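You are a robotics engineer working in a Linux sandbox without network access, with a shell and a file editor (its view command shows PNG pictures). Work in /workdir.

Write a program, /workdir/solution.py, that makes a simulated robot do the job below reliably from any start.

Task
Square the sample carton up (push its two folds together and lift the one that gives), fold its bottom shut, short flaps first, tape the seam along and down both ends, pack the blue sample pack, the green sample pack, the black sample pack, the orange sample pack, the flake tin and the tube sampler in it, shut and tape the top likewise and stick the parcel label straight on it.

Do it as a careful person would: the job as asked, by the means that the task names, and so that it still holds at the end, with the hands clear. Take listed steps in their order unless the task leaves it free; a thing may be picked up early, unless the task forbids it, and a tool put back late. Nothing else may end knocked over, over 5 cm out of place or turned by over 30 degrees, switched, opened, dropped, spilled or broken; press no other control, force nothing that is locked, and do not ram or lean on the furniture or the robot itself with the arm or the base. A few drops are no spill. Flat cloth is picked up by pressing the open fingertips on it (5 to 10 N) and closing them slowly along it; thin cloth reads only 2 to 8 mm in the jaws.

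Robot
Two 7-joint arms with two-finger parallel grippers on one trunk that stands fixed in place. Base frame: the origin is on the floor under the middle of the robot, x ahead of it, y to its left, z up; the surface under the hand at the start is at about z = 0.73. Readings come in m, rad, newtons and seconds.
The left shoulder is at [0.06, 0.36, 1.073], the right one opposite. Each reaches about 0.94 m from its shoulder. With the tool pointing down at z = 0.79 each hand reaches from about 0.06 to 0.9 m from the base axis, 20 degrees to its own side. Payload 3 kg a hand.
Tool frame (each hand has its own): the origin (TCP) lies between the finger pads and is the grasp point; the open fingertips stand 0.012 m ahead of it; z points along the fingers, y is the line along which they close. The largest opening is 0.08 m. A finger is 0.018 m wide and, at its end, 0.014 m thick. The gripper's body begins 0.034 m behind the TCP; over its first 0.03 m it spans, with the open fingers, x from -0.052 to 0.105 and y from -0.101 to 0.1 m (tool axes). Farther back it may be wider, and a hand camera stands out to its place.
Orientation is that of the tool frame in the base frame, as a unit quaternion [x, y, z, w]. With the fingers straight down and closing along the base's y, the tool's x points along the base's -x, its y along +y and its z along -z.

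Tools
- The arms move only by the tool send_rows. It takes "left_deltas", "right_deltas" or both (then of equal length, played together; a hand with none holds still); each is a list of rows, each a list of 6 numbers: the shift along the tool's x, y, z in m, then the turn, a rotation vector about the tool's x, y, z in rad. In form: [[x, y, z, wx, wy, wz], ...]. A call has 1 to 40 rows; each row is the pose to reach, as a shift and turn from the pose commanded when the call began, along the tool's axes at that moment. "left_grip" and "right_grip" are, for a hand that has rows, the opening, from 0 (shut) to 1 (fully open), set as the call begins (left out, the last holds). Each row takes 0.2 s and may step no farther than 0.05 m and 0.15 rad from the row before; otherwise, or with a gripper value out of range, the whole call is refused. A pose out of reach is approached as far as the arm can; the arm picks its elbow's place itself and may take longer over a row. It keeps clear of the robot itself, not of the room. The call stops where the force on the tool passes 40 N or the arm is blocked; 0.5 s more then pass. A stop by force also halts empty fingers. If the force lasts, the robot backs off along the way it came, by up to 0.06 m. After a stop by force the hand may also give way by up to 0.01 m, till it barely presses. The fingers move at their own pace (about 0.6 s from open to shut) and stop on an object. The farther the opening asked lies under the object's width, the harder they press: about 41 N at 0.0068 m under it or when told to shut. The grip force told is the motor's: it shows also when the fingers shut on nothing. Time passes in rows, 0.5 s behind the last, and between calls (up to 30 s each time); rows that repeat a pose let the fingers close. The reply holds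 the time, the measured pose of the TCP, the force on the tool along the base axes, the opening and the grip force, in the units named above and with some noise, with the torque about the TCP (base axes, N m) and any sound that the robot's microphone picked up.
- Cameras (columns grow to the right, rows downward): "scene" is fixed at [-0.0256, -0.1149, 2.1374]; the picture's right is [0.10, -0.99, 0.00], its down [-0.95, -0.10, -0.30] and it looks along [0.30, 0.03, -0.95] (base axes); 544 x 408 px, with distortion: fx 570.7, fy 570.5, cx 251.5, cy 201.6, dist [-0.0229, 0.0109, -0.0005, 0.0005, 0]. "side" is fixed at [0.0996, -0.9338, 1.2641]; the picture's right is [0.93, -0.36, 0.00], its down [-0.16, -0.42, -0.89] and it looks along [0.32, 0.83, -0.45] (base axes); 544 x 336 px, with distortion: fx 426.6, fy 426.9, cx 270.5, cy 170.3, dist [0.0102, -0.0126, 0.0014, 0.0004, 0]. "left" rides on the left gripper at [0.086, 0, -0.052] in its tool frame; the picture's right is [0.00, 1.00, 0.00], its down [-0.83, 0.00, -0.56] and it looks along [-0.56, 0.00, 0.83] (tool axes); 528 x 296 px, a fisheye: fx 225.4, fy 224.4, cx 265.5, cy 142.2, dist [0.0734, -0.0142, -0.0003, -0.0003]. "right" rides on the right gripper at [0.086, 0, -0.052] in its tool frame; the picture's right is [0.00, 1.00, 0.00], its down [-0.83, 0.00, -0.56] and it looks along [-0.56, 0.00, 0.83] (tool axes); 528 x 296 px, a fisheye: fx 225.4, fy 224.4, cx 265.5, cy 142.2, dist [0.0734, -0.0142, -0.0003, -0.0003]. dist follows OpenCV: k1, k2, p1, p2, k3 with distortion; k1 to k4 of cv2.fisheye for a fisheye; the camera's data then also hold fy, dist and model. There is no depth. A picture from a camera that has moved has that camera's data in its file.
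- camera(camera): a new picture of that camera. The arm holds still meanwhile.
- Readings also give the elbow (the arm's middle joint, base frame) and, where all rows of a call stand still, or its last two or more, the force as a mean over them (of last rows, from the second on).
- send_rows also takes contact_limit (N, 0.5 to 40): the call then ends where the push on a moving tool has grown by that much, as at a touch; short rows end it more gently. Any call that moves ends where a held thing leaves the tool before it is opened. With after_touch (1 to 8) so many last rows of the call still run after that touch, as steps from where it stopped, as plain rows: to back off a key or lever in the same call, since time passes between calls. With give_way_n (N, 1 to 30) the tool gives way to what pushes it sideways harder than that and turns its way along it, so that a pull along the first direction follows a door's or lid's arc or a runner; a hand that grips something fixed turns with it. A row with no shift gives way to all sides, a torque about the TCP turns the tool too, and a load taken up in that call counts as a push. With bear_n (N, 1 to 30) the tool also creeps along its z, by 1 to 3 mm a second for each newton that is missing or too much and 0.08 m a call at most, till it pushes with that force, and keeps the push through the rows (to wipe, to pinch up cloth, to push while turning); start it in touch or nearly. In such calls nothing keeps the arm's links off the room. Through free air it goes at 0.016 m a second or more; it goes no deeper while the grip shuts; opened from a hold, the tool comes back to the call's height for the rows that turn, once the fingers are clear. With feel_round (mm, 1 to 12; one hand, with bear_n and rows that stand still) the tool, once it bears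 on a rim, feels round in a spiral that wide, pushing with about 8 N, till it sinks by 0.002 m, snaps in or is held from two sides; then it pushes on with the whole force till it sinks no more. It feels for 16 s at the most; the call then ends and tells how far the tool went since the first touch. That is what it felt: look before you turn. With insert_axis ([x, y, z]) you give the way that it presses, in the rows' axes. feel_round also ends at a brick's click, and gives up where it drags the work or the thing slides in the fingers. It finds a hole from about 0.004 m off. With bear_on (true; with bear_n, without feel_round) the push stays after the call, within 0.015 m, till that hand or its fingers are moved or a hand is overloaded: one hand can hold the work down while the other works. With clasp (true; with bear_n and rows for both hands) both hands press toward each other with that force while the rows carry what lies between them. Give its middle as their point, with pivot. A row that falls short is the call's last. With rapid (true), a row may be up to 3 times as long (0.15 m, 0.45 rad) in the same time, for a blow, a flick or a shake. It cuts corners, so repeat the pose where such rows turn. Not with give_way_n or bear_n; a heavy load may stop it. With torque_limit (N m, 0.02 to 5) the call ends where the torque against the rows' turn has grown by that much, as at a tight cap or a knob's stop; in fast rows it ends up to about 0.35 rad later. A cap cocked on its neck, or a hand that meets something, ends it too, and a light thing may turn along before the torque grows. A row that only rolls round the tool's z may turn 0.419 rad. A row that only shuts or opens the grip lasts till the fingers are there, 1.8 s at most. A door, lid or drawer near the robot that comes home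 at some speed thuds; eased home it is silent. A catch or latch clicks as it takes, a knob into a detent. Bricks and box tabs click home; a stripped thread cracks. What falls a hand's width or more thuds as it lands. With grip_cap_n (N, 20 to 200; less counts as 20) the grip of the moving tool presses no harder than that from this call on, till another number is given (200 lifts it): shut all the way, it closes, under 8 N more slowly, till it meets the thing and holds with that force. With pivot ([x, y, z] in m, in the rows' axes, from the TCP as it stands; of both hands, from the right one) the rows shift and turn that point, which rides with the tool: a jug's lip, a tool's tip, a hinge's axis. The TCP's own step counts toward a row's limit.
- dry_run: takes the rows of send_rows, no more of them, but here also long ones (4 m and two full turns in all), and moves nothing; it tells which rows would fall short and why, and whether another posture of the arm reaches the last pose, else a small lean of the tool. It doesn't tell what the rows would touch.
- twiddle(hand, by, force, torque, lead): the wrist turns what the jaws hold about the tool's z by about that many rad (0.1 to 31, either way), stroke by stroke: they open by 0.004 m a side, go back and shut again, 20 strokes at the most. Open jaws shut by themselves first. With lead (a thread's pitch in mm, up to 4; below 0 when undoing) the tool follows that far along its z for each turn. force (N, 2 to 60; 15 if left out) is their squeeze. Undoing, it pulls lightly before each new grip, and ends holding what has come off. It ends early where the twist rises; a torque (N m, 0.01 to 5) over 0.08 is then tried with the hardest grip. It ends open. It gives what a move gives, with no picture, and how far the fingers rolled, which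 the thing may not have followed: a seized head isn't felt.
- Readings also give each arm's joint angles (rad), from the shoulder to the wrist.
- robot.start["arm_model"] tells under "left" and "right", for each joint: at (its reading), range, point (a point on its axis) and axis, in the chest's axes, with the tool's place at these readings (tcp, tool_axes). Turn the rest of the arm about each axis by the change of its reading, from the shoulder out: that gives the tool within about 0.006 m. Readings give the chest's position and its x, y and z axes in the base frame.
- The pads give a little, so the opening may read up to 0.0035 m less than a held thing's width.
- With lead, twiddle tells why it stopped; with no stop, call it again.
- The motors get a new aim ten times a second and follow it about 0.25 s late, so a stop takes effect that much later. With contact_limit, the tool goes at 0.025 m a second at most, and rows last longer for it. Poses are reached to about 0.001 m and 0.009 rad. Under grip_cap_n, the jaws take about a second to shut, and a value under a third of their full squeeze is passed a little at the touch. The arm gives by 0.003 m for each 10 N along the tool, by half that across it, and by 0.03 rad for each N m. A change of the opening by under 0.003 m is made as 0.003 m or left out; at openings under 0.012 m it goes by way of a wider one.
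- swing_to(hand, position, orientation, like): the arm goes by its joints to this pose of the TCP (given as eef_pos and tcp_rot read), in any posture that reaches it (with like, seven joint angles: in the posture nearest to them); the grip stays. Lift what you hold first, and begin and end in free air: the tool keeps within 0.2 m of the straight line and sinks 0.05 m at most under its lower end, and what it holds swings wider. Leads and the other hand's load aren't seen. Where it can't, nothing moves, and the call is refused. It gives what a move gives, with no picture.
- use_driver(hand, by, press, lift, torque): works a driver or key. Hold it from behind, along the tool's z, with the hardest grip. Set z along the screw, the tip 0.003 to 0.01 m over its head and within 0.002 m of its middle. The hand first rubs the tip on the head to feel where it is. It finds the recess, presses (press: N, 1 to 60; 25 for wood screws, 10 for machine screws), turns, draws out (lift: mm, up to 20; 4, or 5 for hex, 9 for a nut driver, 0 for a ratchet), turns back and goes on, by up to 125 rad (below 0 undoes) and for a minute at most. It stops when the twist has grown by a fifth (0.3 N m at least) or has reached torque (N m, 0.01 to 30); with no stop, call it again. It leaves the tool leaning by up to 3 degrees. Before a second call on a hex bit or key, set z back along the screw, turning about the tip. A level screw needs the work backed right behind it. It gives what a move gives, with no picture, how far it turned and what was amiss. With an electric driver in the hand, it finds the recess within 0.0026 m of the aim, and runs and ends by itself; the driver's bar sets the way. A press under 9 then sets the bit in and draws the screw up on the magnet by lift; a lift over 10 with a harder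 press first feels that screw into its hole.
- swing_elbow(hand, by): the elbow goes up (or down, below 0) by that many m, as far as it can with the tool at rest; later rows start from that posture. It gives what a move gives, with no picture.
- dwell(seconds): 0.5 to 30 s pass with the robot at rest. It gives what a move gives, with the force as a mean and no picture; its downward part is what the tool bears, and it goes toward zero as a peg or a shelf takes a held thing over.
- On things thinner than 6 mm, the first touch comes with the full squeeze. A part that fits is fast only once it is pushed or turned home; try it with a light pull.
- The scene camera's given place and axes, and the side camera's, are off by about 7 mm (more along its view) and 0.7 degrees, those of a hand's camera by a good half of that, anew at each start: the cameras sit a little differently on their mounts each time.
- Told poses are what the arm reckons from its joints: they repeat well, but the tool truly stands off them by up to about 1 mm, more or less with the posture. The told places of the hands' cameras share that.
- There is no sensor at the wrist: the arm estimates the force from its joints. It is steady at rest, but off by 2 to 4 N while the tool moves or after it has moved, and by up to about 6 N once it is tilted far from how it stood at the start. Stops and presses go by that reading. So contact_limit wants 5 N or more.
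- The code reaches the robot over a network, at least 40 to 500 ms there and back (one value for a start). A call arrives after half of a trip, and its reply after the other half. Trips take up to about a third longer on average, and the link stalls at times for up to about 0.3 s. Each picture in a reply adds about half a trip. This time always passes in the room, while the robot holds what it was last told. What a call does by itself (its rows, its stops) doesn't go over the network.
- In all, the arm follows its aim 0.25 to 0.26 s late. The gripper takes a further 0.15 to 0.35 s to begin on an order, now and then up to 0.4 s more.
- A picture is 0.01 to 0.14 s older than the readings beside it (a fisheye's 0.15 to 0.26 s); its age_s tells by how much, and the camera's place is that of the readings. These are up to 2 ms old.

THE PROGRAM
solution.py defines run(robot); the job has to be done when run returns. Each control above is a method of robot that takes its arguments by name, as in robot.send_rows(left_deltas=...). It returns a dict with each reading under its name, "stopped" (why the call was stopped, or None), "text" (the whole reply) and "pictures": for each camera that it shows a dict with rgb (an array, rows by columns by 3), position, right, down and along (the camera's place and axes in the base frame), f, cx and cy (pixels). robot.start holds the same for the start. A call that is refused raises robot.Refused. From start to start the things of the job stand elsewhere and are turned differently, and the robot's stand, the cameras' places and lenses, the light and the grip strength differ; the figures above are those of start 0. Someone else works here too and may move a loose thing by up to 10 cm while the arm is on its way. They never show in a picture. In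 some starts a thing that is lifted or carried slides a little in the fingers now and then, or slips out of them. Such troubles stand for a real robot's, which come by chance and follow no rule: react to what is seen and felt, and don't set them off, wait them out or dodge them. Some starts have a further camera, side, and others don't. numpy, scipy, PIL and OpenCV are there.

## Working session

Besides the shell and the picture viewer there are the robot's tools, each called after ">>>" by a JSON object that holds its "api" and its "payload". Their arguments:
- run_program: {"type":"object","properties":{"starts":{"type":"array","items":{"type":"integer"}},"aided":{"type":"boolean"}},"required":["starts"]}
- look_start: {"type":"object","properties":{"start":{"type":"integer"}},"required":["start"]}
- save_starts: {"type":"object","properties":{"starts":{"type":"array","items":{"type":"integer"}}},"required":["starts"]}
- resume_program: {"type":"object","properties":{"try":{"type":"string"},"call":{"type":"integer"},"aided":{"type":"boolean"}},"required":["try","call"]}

Start 0 reads:
t: 0.0
left_eef_pos: [0.4923, 0.295, 1.0493]
left_tcp_rot: [0.0, 1.0, 0.0, 0.0]
left_ft_force: [0.0, 0.0, 0.0]
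left_moment: [0.0, 0.0, 0.0]
left_opening: 0.08
left_grip_force: 0.1
left_joint angles: [0.059, -0.307, 0.087, 2.461, 0.031, 0.988, 0.126]
left_elbow: [0.042, 0.354, 1.399]
right_eef_pos: [0.4795, -0.0729, 1.0038]
right_tcp_rot: [0.0, 1.0, 0.0, 0.0]
right_ft_force: [0.0, 0.0, 0.0]
right_moment: [0.0, 0.0, 0.0]
right_opening: 0.08
right_grip_force: 0.0
right_joint angles: [0.522, -0.033, 0.077, 2.295, 0.003, 0.881, 0.599]
right_elbow: [0.119, -0.319, 1.392]
chest position: [0.0001, -0.0002, 1.073]
chest axes: [[1.0, -0.0002, 0.0], [0.0002, 1.0, 0.0], [0.0, 0.0, 1.0]]
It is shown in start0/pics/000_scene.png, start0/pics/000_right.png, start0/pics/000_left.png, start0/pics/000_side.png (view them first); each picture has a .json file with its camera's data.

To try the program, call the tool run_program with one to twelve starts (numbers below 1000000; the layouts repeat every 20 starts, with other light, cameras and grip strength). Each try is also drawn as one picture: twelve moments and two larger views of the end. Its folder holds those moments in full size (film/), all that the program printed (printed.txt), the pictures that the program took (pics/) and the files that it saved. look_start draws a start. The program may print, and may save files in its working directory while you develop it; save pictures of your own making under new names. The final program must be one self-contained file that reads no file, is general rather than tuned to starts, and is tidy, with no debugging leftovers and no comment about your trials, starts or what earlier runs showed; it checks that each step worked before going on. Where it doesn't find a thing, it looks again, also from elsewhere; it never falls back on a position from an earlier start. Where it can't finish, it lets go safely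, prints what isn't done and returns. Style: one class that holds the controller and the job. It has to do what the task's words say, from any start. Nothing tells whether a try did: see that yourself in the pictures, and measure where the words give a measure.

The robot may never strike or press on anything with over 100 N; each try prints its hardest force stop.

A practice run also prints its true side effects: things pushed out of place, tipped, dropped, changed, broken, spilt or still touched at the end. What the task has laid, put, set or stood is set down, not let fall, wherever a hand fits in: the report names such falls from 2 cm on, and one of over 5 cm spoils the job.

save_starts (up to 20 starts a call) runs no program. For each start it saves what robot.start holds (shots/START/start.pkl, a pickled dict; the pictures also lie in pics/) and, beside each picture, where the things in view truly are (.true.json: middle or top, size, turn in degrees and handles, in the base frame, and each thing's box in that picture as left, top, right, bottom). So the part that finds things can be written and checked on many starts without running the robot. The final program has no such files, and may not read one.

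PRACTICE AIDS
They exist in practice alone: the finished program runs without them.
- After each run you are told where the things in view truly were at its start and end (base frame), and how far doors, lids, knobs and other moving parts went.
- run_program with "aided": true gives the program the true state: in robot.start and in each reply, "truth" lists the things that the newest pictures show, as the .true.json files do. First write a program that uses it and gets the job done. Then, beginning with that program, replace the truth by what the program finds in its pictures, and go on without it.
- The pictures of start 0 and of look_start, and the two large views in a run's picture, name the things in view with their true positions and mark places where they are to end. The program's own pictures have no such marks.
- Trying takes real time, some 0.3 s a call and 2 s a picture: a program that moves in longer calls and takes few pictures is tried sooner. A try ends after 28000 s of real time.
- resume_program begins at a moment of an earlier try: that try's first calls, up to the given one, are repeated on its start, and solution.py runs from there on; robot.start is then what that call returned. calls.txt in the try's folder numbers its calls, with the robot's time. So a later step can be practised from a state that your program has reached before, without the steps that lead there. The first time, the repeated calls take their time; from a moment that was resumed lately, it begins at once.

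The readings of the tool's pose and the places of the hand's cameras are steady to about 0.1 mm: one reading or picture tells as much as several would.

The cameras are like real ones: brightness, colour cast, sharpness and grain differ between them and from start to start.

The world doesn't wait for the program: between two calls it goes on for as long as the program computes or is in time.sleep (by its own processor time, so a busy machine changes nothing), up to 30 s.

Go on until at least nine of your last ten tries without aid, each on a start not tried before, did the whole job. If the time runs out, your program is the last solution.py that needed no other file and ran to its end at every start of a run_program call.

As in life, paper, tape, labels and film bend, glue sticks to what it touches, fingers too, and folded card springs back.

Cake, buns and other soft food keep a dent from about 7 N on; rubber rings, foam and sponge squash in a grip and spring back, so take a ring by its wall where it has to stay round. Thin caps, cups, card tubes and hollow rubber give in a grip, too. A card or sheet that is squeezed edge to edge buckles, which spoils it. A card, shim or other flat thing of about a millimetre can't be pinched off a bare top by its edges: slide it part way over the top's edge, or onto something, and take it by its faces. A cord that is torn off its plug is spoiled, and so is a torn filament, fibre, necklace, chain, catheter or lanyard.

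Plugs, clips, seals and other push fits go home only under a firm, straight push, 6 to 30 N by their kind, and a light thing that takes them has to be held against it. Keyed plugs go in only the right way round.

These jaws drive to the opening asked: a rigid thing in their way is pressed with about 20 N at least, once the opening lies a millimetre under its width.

```bash
cd /workdir; ls -laR . | head -60; nproc; free -g; python3 --version
```

```text
.:
total 16
drwxr-xr-x  4 agent agent 4096 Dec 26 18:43 .
drwxr-xr-x 22 root  root  4096 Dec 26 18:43 ..
drwxr-xr-x  2 agent agent 4096 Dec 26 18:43 pics
drwxr-xr-x  3 agent agent 4096 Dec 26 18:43 start0

./pics:
total 8
drwxr-xr-x 2 agent agent 4096 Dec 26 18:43 .
drwxr-xr-x 4 agent agent 4096 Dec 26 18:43 ..

./start0:
total 12
drwxr-xr-x 3 agent agent 4096 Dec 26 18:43 .
drwxr-xr-x 4 agent agent 4096 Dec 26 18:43 ..
drwxr-xr-x 2 agent agent 4096 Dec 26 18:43 pics

./start0/pics:
total 1108
drwxr-xr-x 2 agent agent   4096 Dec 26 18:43 .
drwxr-xr-x 3 agent agent   4096 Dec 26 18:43 ..
-rw-r--r-- 1 agent agent    274 Jan  1  1970 000_left.json
-rw-r--r-- 1 agent agent 245561 Jan  1  1970 000_left.png
-rw-r--r-- 1 agent agent    275 Jan  1  1970 000_right.json
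-rw-r--r-- 1 agent agent 235955 Jan  1  1970 000_right.png
-rw-r--r-- 1 agent agent    279 Jan  1  1970 000_scene.json
-rw-r--r-- 1 agent agent 313262 Jan  1  1970 000_scene.png
-rw-r--r-- 1 agent agent    277 Jan  1  1970 000_side.json
-rw-r--r-- 1 agent agent 310574 Jan  1  1970 000_side.png
2
               total        used        free      shared  buff/cache   available
Mem:               3           0           3           0           0           3
Swap:              0           0           0
Python 3.13.15
```

View /workdir/start0/pics/000_scene.png

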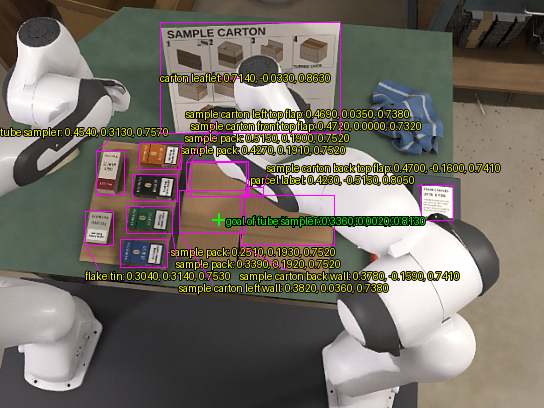

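View /workdir/start0/pics/000_side.png

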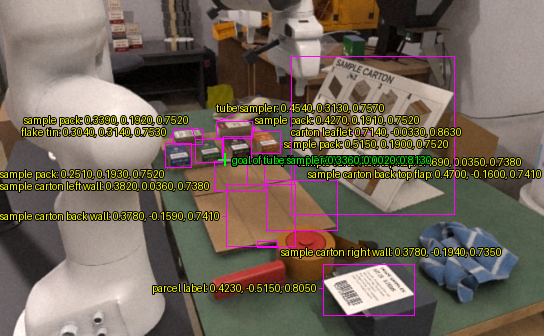

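View /workdir/start0/pics/000_left.png

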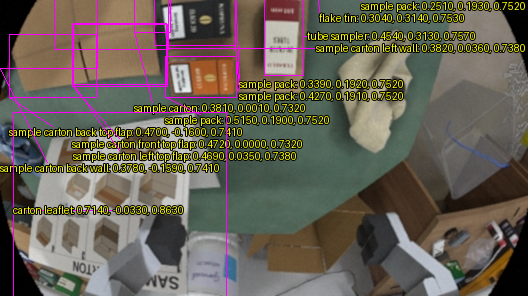

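View /workdir/start0/pics/000_right.png

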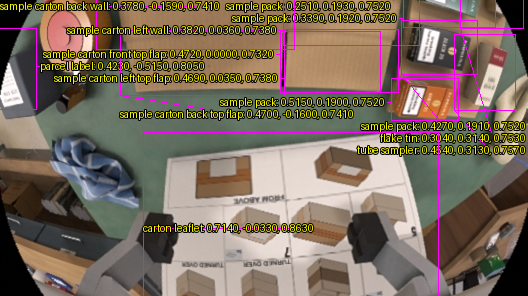

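>>> {"api": "save_starts", "payload": {"starts": [0,1,2,3,4,5,6,7,8,9,10,11,12,13,14,15,16,17,18,19]}}

```text
shots/0: start.pkl, pics/000_scene.true.json, pics/000_right.true.json, pics/000_left.true.json, pics/000_side.true.json
shots/1: start.pkl, pics/000_scene.true.json, pics/000_right.true.json, pics/000_left.true.json, pics/000_side.true.json
shots/2: start.pkl, pics/000_scene.true.json, pics/000_right.true.json, pics/000_left.true.json, pics/000_side.true.json
shots/3: start.pkl, pics/000_scene.true.json, pics/000_right.true.json, pics/000_left.true.json, pics/000_side.true.json
shots/4: start.pkl, pics/000_scene.true.json, pics/000_right.true.json, pics/000_left.true.json, pics/000_side.true.json
shots/5: start.pkl, pics/000_scene.true.json, pics/000_right.true.json, pics/000_left.true.json, pics/000_side.true.json
shots/6: start.pkl, pics/000_scene.true.json, pics/000_right.true.json, pics/000_left.true.json, pics/000_side.true.json
shots/7: start.pkl, pics/000_scene.true.json, pics/000_right.true.json, pics/000_left.true.json, pics/000_side.true.json
shots/8: start.pkl, pics/000_scene.true.json, pics/000_right.true.json, pics/000_left.true.json, pics/000_side.true.json
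shots/9: start.pkl, pics/000_scene.true.json, pics/000_right.true.json, pics/000_left.true.json, pics/000_side.true.json
shots/10: start.pkl, pics/000_scene.true.json, pics/000_right.true.json, pics/000_left.true.json, pics/000_side.true.json
shots/11: start.pkl, pics/000_scene.true.json, pics/000_right.true.json, pics/000_left.true.json, pics/000_side.true.json
shots/12: start.pkl, pics/000_scene.true.json, pics/000_right.true.json, pics/000_left.true.json, pics/000_side.true.json
shots/13: start.pkl, pics/000_scene.true.json, pics/000_right.true.json, pics/000_left.true.json, pics/000_side.true.json
shots/14: start.pkl, pics/000_scene.true.json, pics/000_right.true.json, pics/000_left.true.json, pics/000_side.true.json
shots/15: start.pkl, pics/000_scene.true.json, pics/000_right.true.json, pics/000_left.true.json, pics/000_side.true.json
shots/16: start.pkl, pics/000_scene.true.json, pics/000_right.true.json, pics/000_left.true.json, pics/000_side.true.json
shots/17: start.pkl, pics/000_scene.true.json, pics/000_right.true.json, pics/000_left.true.json, pics/000_side.true.json
shots/18: start.pkl, pics/000_scene.true.json, pics/000_right.true.json, pics/000_left.true.json, pics/000_side.true.json
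shots/19: start.pkl, pics/000_scene.true.json, pics/000_right.true.json, pics/000_left.true.json, pics/000_side.true.json
```

```bash
cd /workdir; cat start0/pics/*.json; ls -R shots | head -40
```

```text
{"position": [0.4065, 0.2941, 1.1009], "right": [0.0008, 1.0, -0.0006], "down": [0.8281, -0.0003, 0.5606], "along": [0.5606, -0.001, -0.8281], "f": 225.4, "cx": 265.5, "cy": 142.2, "fy": 224.4, "dist": [0.0734, -0.0142, -0.0003, -0.0003], "model": "fisheye", "age_s": 0.213}{"position": [0.3943, -0.0725, 1.0555], "right": [0.0014, 1.0, -0.001], "down": [0.8281, -0.0007, 0.5607], "along": [0.5607, -0.0016, -0.8281], "f": 225.4, "cx": 265.5, "cy": 142.2, "fy": 224.4, "dist": [0.0734, -0.0142, -0.0003, -0.0003], "model": "fisheye", "age_s": 0.199}{"position": [-0.0256, -0.1149, 2.1374], "right": [0.1008, -0.9949, 0.0], "down": [-0.9487, -0.0961, -0.3013], "along": [0.2998, 0.0304, -0.9535], "f": 570.7, "cx": 251.5, "cy": 201.6, "fy": 570.5, "dist": [-0.0229, 0.0109, -0.0005, 0.0005, 0], "model": "radial", "age_s": 0.037}{"position": [0.0996, -0.9338, 1.2641], "right": [0.9331, -0.3596, 0.0], "down": [-0.1611, -0.4182, -0.8939], "along": [0.3214, 0.8342, -0.4482], "f": 426.6, "cx": 270.5, "cy": 170.3, "fy": 426.9, "dist": [0.0102, -0.0126, 0.0014, 0.0004, 0], "model": "radial", "age_s": 0.025}shots:
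0
1
10
11
12
13
14
15
16
17
18
19
2
3
4
5
6
7
8
9

shots/0:
pics
start.pkl

shots/0/pics:
000_left.json
000_left.png
000_left.true.json
000_right.json
000_right.png
000_right.true.json
000_scene.json
000_scene.png
000_scene.true.json
000_side.json
000_side.png
000_side.true.json
```

```bash
cd /workdir; cat shots/0/pics/000_scene.true.json; echo; cat shots/0/pics/000_side.true.json; echo; python3 -c "
import pickle
d=pickle.load(open('shots/0/start.pkl','rb'))
for k,v in d.items():
    if k=='pictures':
        for c,p in v.items(): print(c,{a:(b if a!='rgb' else b.shape) for a,b in p.items()})
    else: print(k,repr(v))
"; pip list 2>/dev/null
```

```text
{"time_s": 0.0, "things": [{"name": "sample carton", "centre": [0.381, 0.001, 0.732], "size": [0.23, 0.101, 0.004], "yaw": -91.0, "tilt": 0, "foot_top_z": [0.73, 0.733]}, {"name": "sample pack", "centre": [0.251, 0.193, 0.752], "size": [0.056, 0.103, 0.023], "yaw": -1.0, "tilt": 0, "foot_top_z": [0.741, 0.764], "box": [120, 239, 167, 267]}, {"name": "sample carton inside", "top": [0.336, 0.002, 0.813], "size": [0.218, 0.148], "yaw": -91.0}, {"name": "sample pack", "centre": [0.339, 0.192, 0.752], "size": [0.056, 0.103, 0.023], "yaw": -1.0, "tilt": 0, "foot_top_z": [0.741, 0.764], "box": [126, 206, 172, 233]}, {"name": "sample pack", "centre": [0.427, 0.191, 0.752], "size": [0.056, 0.103, 0.023], "yaw": -1.0, "tilt": 0, "foot_top_z": [0.741, 0.764], "box": [132, 174, 177, 201]}, {"name": "sample pack", "centre": [0.515, 0.19, 0.752], "size": [0.056, 0.103, 0.023], "yaw": -1.0, "tilt": 0, "foot_top_z": [0.741, 0.764], "box": [139, 143, 181, 169]}, {"name": "flake tin", "centre": [0.304, 0.314, 0.753], "size": [0.056, 0.08, 0.024], "yaw": -91.0, "tilt": 0, "foot_top_z": [0.741, 0.765], "box": [85, 211, 113, 245]}, {"name":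 "tube sampler", "centre": [0.454, 0.313, 0.757], "size": [0.045, 0.106, 0.033], "yaw": -91.0, "tilt": 0, "foot_top_z": [0.741, 0.774], "box": [96, 151, 124, 195]}, {"name": "parcel label", "centre": [0.423, -0.515, 0.805], "size": [0.076, 0.114, 0.0], "yaw": -90.0, "tilt": 0, "foot_top_z": [0.804, 0.806], "box": [421, 185, 453, 220]}, {"name": "sample carton back top flap", "centre": [0.47, -0.16, 0.741], "handles": [[0.502, -0.161, 0.741]], "moves": "turns", "axis": [0.02, 1.0, 0.0], "pivot": [0.429, -0.159, 0.741], "now": 0.0, "shut_open": [90.0, 0.0], "box": [247, 187, 263, 197]}, {"name": "sample carton front top flap", "centre": [0.472, 0.0, 0.732], "handles": [[0.505, -0.001, 0.732]], "moves": "turns", "axis": [-0.02, -1.0, 0.0], "pivot": [0.432, 0.0, 0.732], "now": 0.0, "shut_open": [90.0, 0.0], "box": [191, 161, 248, 196]}, {"name": "sample carton left top flap", "centre": [0.469, 0.035, 0.738], "handles": [[0.501, 0.034, 0.738]], "moves": "turns", "axis": [0.02, 1.0, -0.03], "pivot": [0.428, 0.036, 0.738], "now": 0.0, "shut_open": [90.0, 0.0], "box": [186, 162, 246, 196]}, {"name": "sample carton back wall", "centre": [0.378, -0.159, 0.741], "moves": "turns", "axis": [-1.0, 0.02, 0.0], "pivot": [0.376, -0.273, 0.739], "now": 178.0, "shut_open": [90.0, 0.0], "box": [240, 195, 334, 245]}, {"name": "carton leaflet", "centre": [0.714, -0.033, 0.863], "size": [0.42, 0.193, 0.265], "yaw": -82.0, "tilt": 0, "foot_top_z": [0.73, 0.995], "box": [160, 22, 340, 133]}, {"name": "sample carton left wall", "centre": [0.382, 0.036, 0.738], "moves": "turns", "axis": [-1.0, 0.02, 0.0], "pivot": [0.38, -0.044, 0.739], "now": 2.0, "shut_open": [90.0, 0.0], "box": [179, 190, 245, 232]}, {"name": "sample carton right wall", "centre": [0.378, -0.194, 0.735], "moves": "turns", "axis":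 [-1.0, 0.02, 0.0], "pivot": [0.379, -0.114, 0.733], "now": 2.0, "shut_open": [90.0, 0.0]}]}
{"time_s": 0.0, "things": [{"name": "sample carton", "centre": [0.381, 0.001, 0.732], "size": [0.23, 0.101, 0.004], "yaw": -91.0, "tilt": 0, "foot_top_z": [0.73, 0.733]}, {"name": "sample pack", "centre": [0.251, 0.193, 0.752], "size": [0.056, 0.103, 0.023], "yaw": -1.0, "tilt": 0, "foot_top_z": [0.741, 0.764], "box": [165, 143, 191, 167]}, {"name": "sample carton inside", "top": [0.336, 0.002, 0.813], "size": [0.218, 0.148], "yaw": -91.0}, {"name": "sample pack", "centre": [0.339, 0.192, 0.752], "size": [0.056, 0.103, 0.023], "yaw": -1.0, "tilt": 0, "foot_top_z": [0.741, 0.764], "box": [195, 139, 222, 162]}, {"name": "sample pack", "centre": [0.427, 0.191, 0.752], "size": [0.056, 0.103, 0.023], "yaw": -1.0, "tilt": 0, "foot_top_z": [0.741, 0.764], "box": [223, 136, 251, 158]}, {"name": "sample pack", "centre": [0.515, 0.19, 0.752], "size": [0.056, 0.103, 0.023], "yaw": -1.0, "tilt": 0, "foot_top_z": [0.741, 0.764], "box": [251, 131, 280, 153]}, {"name": "flake tin", "centre": [0.304, 0.314, 0.753], "size": [0.056, 0.08, 0.024], "yaw": -91.0, "tilt": 0, "foot_top_z": [0.741, 0.765], "box": [173, 129, 202, 144]}, {"name": "tube sampler", "centre": [0.454, 0.313, 0.757], "size": [0.045, 0.106, 0.033], "yaw": -91.0, "tilt": 0, "foot_top_z": [0.741, 0.774], "box": [216, 121, 252, 138]}, {"name": "parcel label", "centre": [0.423, -0.515, 0.805], "size": [0.076, 0.114, 0.0], "yaw": -90.0, "tilt": 0, "foot_top_z": [0.804, 0.806], "box": [323, 264, 414, 315]}, {"name": "sample carton back top flap", "centre": [0.47, -0.16, 0.741], "handles": [[0.502, -0.161, 0.741]], "moves": "turns", "axis": [0.02, 1.0, 0.0], "pivot": [0.429, -0.159, 0.741], "now": 0.0, "shut_open": [90.0, 0.0], "box":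 [266, 180, 337, 230]}, {"name": "sample carton front top flap", "centre": [0.472, 0.0, 0.732], "handles": [[0.505, -0.001, 0.732]], "moves": "turns", "axis": [-0.02, -1.0, 0.0], "pivot": [0.432, 0.0, 0.732], "now": 0.0, "shut_open": [90.0, 0.0]}, {"name": "sample carton left top flap", "centre": [0.469, 0.035, 0.738], "handles": [[0.501, 0.034, 0.738]], "moves": "turns", "axis": [0.02, 1.0, -0.03], "pivot": [0.428, 0.036, 0.738], "now": 0.0, "shut_open": [90.0, 0.0], "box": [247, 157, 294, 184]}, {"name": "sample carton back wall", "centre": [0.378, -0.159, 0.741], "moves": "turns", "axis": [-1.0, 0.02, 0.0], "pivot": [0.376, -0.273, 0.739], "now": 178.0, "shut_open": [90.0, 0.0], "box": [226, 184, 295, 246]}, {"name": "carton leaflet", "centre": [0.714, -0.033, 0.863], "size": [0.42, 0.193, 0.265], "yaw": -82.0, "tilt": 0, "foot_top_z": [0.73, 0.995], "box": [291, 56, 454, 214]}, {"name": "sample carton left wall", "centre": [0.382, 0.036, 0.738], "moves": "turns", "axis": [-1.0, 0.02, 0.0], "pivot": [0.38, -0.044, 0.739], "now": 2.0, "shut_open": [90.0, 0.0], "box": [214, 161, 264, 191]}, {"name": "sample carton right wall", "centre": [0.378, -0.194, 0.735], "moves": "turns", "axis": [-1.0, 0.02, 0.0], "pivot": [0.379, -0.114, 0.733], "now": 2.0, "shut_open": [90.0, 0.0], "box": [257, 241, 277, 247]}]}
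stopped None
text 't: 0.0\nleft_eef_pos: [0.4923, 0.295, 1.0493]\nleft_tcp_rot: [0.0, 1.0, 0.0, 0.0]\nleft_ft_force: [0.0, 0.0, 0.0]\nleft_moment: [0.0, 0.0, 0.0]\nleft_opening: 0.08\nleft_grip_force: 0.1\nleft_joint angles: [0.059, -0.307, 0.087, 2.461, 0.031, 0.988, 0.126]\nleft_elbow: [0.042, 0.354, 1.399]\nright_eef_pos: [0.4795, -0.0729, 1.0038]\nright_tcp_rot: [0.0, 1.0, 0.0, 0.0]\nright_ft_force: [0.0, 0.0, 0.0]\nright_moment: [0.0, 0.0, 0.0]\nright_opening: 0.08\nright_grip_force: 0.0\nright_joint angles: [0.522, -0.033, 0.077, 2.295, 0.003, 0.881, 0.599]\nright_elbow: [0.119, -0.319, 1.392]\nchest position: [0.0001, -0.0002, 1.073]\nchest axes: [[1.0, -0.0002, 0.0], [0.0002, 1.0, 0.0], [0.0, 0.0, 1.0]]'
t 0.0
left_eef_pos [0.4923, 0.295, 1.0493]
left_tcp_rot [0.0, 1.0, 0.0, 0.0]
left_ft_force [0.0, 0.0, 0.0]
left_moment [0.0, 0.0, 0.0]
left_opening 0.08
left_grip_force 0.1
left_joint angles [0.059, -0.307, 0.087, 2.461, 0.031, 0.988, 0.126]
left_elbow [0.042, 0.354, 1.399]
right_eef_pos [0.4795, -0.0729, 1.0038]
right_tcp_rot [0.0, 1.0, 0.0, 0.0]
right_ft_force [0.0, 0.0, 0.0]
right_moment [0.0, 0.0, 0.0]
right_opening 0.08
right_grip_force 0.0
right_joint angles [0.522, -0.033, 0.077, 2.295, 0.003, 0.881, 0.599]
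right_elbow [0.119, -0.319, 1.392]
chest position [0.0001, -0.0002, 1.073]
chest axes [[1.0, -0.0002, 0.0], [0.0002, 1.0, 0.0], [0.0, 0.0, 1.0]]
scene {'position': array([-0.0256, -0.1149,  2.1374]), 'right': array([ 0.1008, -0.9949,  0.    ]), 'down': array([-0.9487, -0.0961, -0.3013]), 'along': array([ 0.2998,  0.0304, -0.9535]), 'f': 570.7, 'cx': 251.5, 'cy': 201.6, 'fy': 570.5, 'dist': array([-0.0229,  0.0109, -0.0005,  0.0005,  0.    ]), 'model': 'radial', 'age_s': 0.037, 'rgb': (408, 544, 3)}
right {'position': array([ 0.3943, -0.0725,  1.0555]), 'right': array([ 0.0014,  1.    , -0.001 ]), 'down': array([ 8.281e-01, -7.000e-04,  5.607e-01]), 'along': array([ 0.5607, -0.0016, -0.8281]), 'f': 225.4, 'cx': 265.5, 'cy': 142.2, 'fy': 224.4, 'dist': array([ 0.0734, -0.0142, -0.0003, -0.0003]), 'model': 'fisheye', 'age_s': 0.199, 'rgb': (296, 528, 3)}
left {'position': array([0.4065, 0.2941, 1.1009]), 'right': array([ 8.e-04,  1.e+00, -6.e-04]), 'down': array([ 8.281e-01, -3.000e-04,  5.606e-01]), 'along': array([ 0.5606, -0.001 , -0.8281]), 'f': 225.4, 'cx': 265.5, 'cy': 142.2, 'fy': 224.4, 'dist': array([ 0.0734, -0.0142, -0.0003, -0.0003]), 'model': 'fisheye', 'age_s': 0.213, 'rgb': (296, 528, 3)}
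side {'position': array([ 0.0996, -0.9338,  1.2641]), 'right': array([ 0.9331, -0.3596,  0.    ]), 'down': array([-0.1611, -0.4182, -0.8939]), 'along': array([ 0.3214,  0.8342, -0.4482]), 'f': 426.6, 'cx': 270.5, 'cy': 170.3, 'fy': 426.9, 'dist': array([ 0.0102, -0.0126,  0.0014,  0.0004,  0.    ]), 'model': 'radial', 'age_s': 0.025, 'rgb': (336, 544, 3)}
arm_model {'left': {'at': [0.05934, -0.30735, 0.08657, 2.46039, 0.03159, 0.98855, 0.12497], 'range': [[-2.86234, 2.86234], [-1.72788, 1.72788], [-2.86234, 2.86234], [0.10472, 3.03687], [-2.86234, 2.86234], [-0.57596, 3.12414], [-3.64774, 2.07694]], 'point': [[0.06, 0.36, 0.0], [0.06, 0.36, 0.0], [-0.0354, 0.3657, 0.3012], [0.0424, 0.3539, 0.3261], [0.4052, 0.3059, 0.1834], [0.4052, 0.3059, 0.1834], [0.4924, 0.295, 0.0764]], 'axis': [[0.0, 0.0, -1.0], [0.0592, 0.9982, 0.0], [0.3019, -0.0179, -0.9532], [0.1412, 0.9896, 0.0261], [-0.8283, 0.1037, 0.5506], [0.1241, 0.9923, -0.0002], [0.0008, 0.0001, 1.0]], 'slides': [False, False, False, False, False, False, False], 'tcp': [0.4923, 0.295, -0.0236], 'tool_axes': [[-1.0, -0.0006, 0.0008], [-0.0006, 1.0, -0.0001], [-0.0008, -0.0001, -1.0]]}, 'right': {'at': [0.52238, -0.03403, 0.07749, 2.29441, 0.00332, 0.88191, 0.59778], 'range': [[-2.86234, 2.86234], [-1.72788, 1.72788], [-2.86234, 2.86234], [0.10472, 3.03687], [-2.86234, 2.86234], [-0.57596, 3.12414], [-3.64774, 2.07694]], 'point': [[0.06, -0.36, 0.0], [0.06, -0.36, 0.0], [0.0507, -0.3654, 0.3158], [0.1188, -0.3188, 0.3186], [0.4069, -0.1224, 0.1379], [0.4069, -0.1224, 0.1379], [0.4796, -0.0729, 0.0308]], 'axis': [[0.0, 0.0, 1.0], [-0.4989, 0.8667, 0.0], [-0.0295, -0.017, 0.9994], [-0.5644, 0.8255, -0.0026], [0.6377, 0.434, -0.6363], [-0.5627, 0.8267, 0.0], [-0.0007, -0.0005, -1.0]], 'slides': [False, False, False, False, False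, False, False], 'tcp': [0.4795, -0.073, -0.0692], 'tool_axes': [[-1.0, 0.0002, 0.0007], [0.0002, 1.0, -0.0005], [-0.0007, -0.0005, -1.0]]}}
```

```bash
cd /workdir; mkdir -p v; python3 -c "
from PIL import Image
for c in ['scene','side']:
    im=Image.open(f'shots/0/pics/000_{c}.png'); im.resize((im.width*3,im.height*3),Image.LANCZOS).save(f'v/{c}.png')
"
```

```text
(no output)
```

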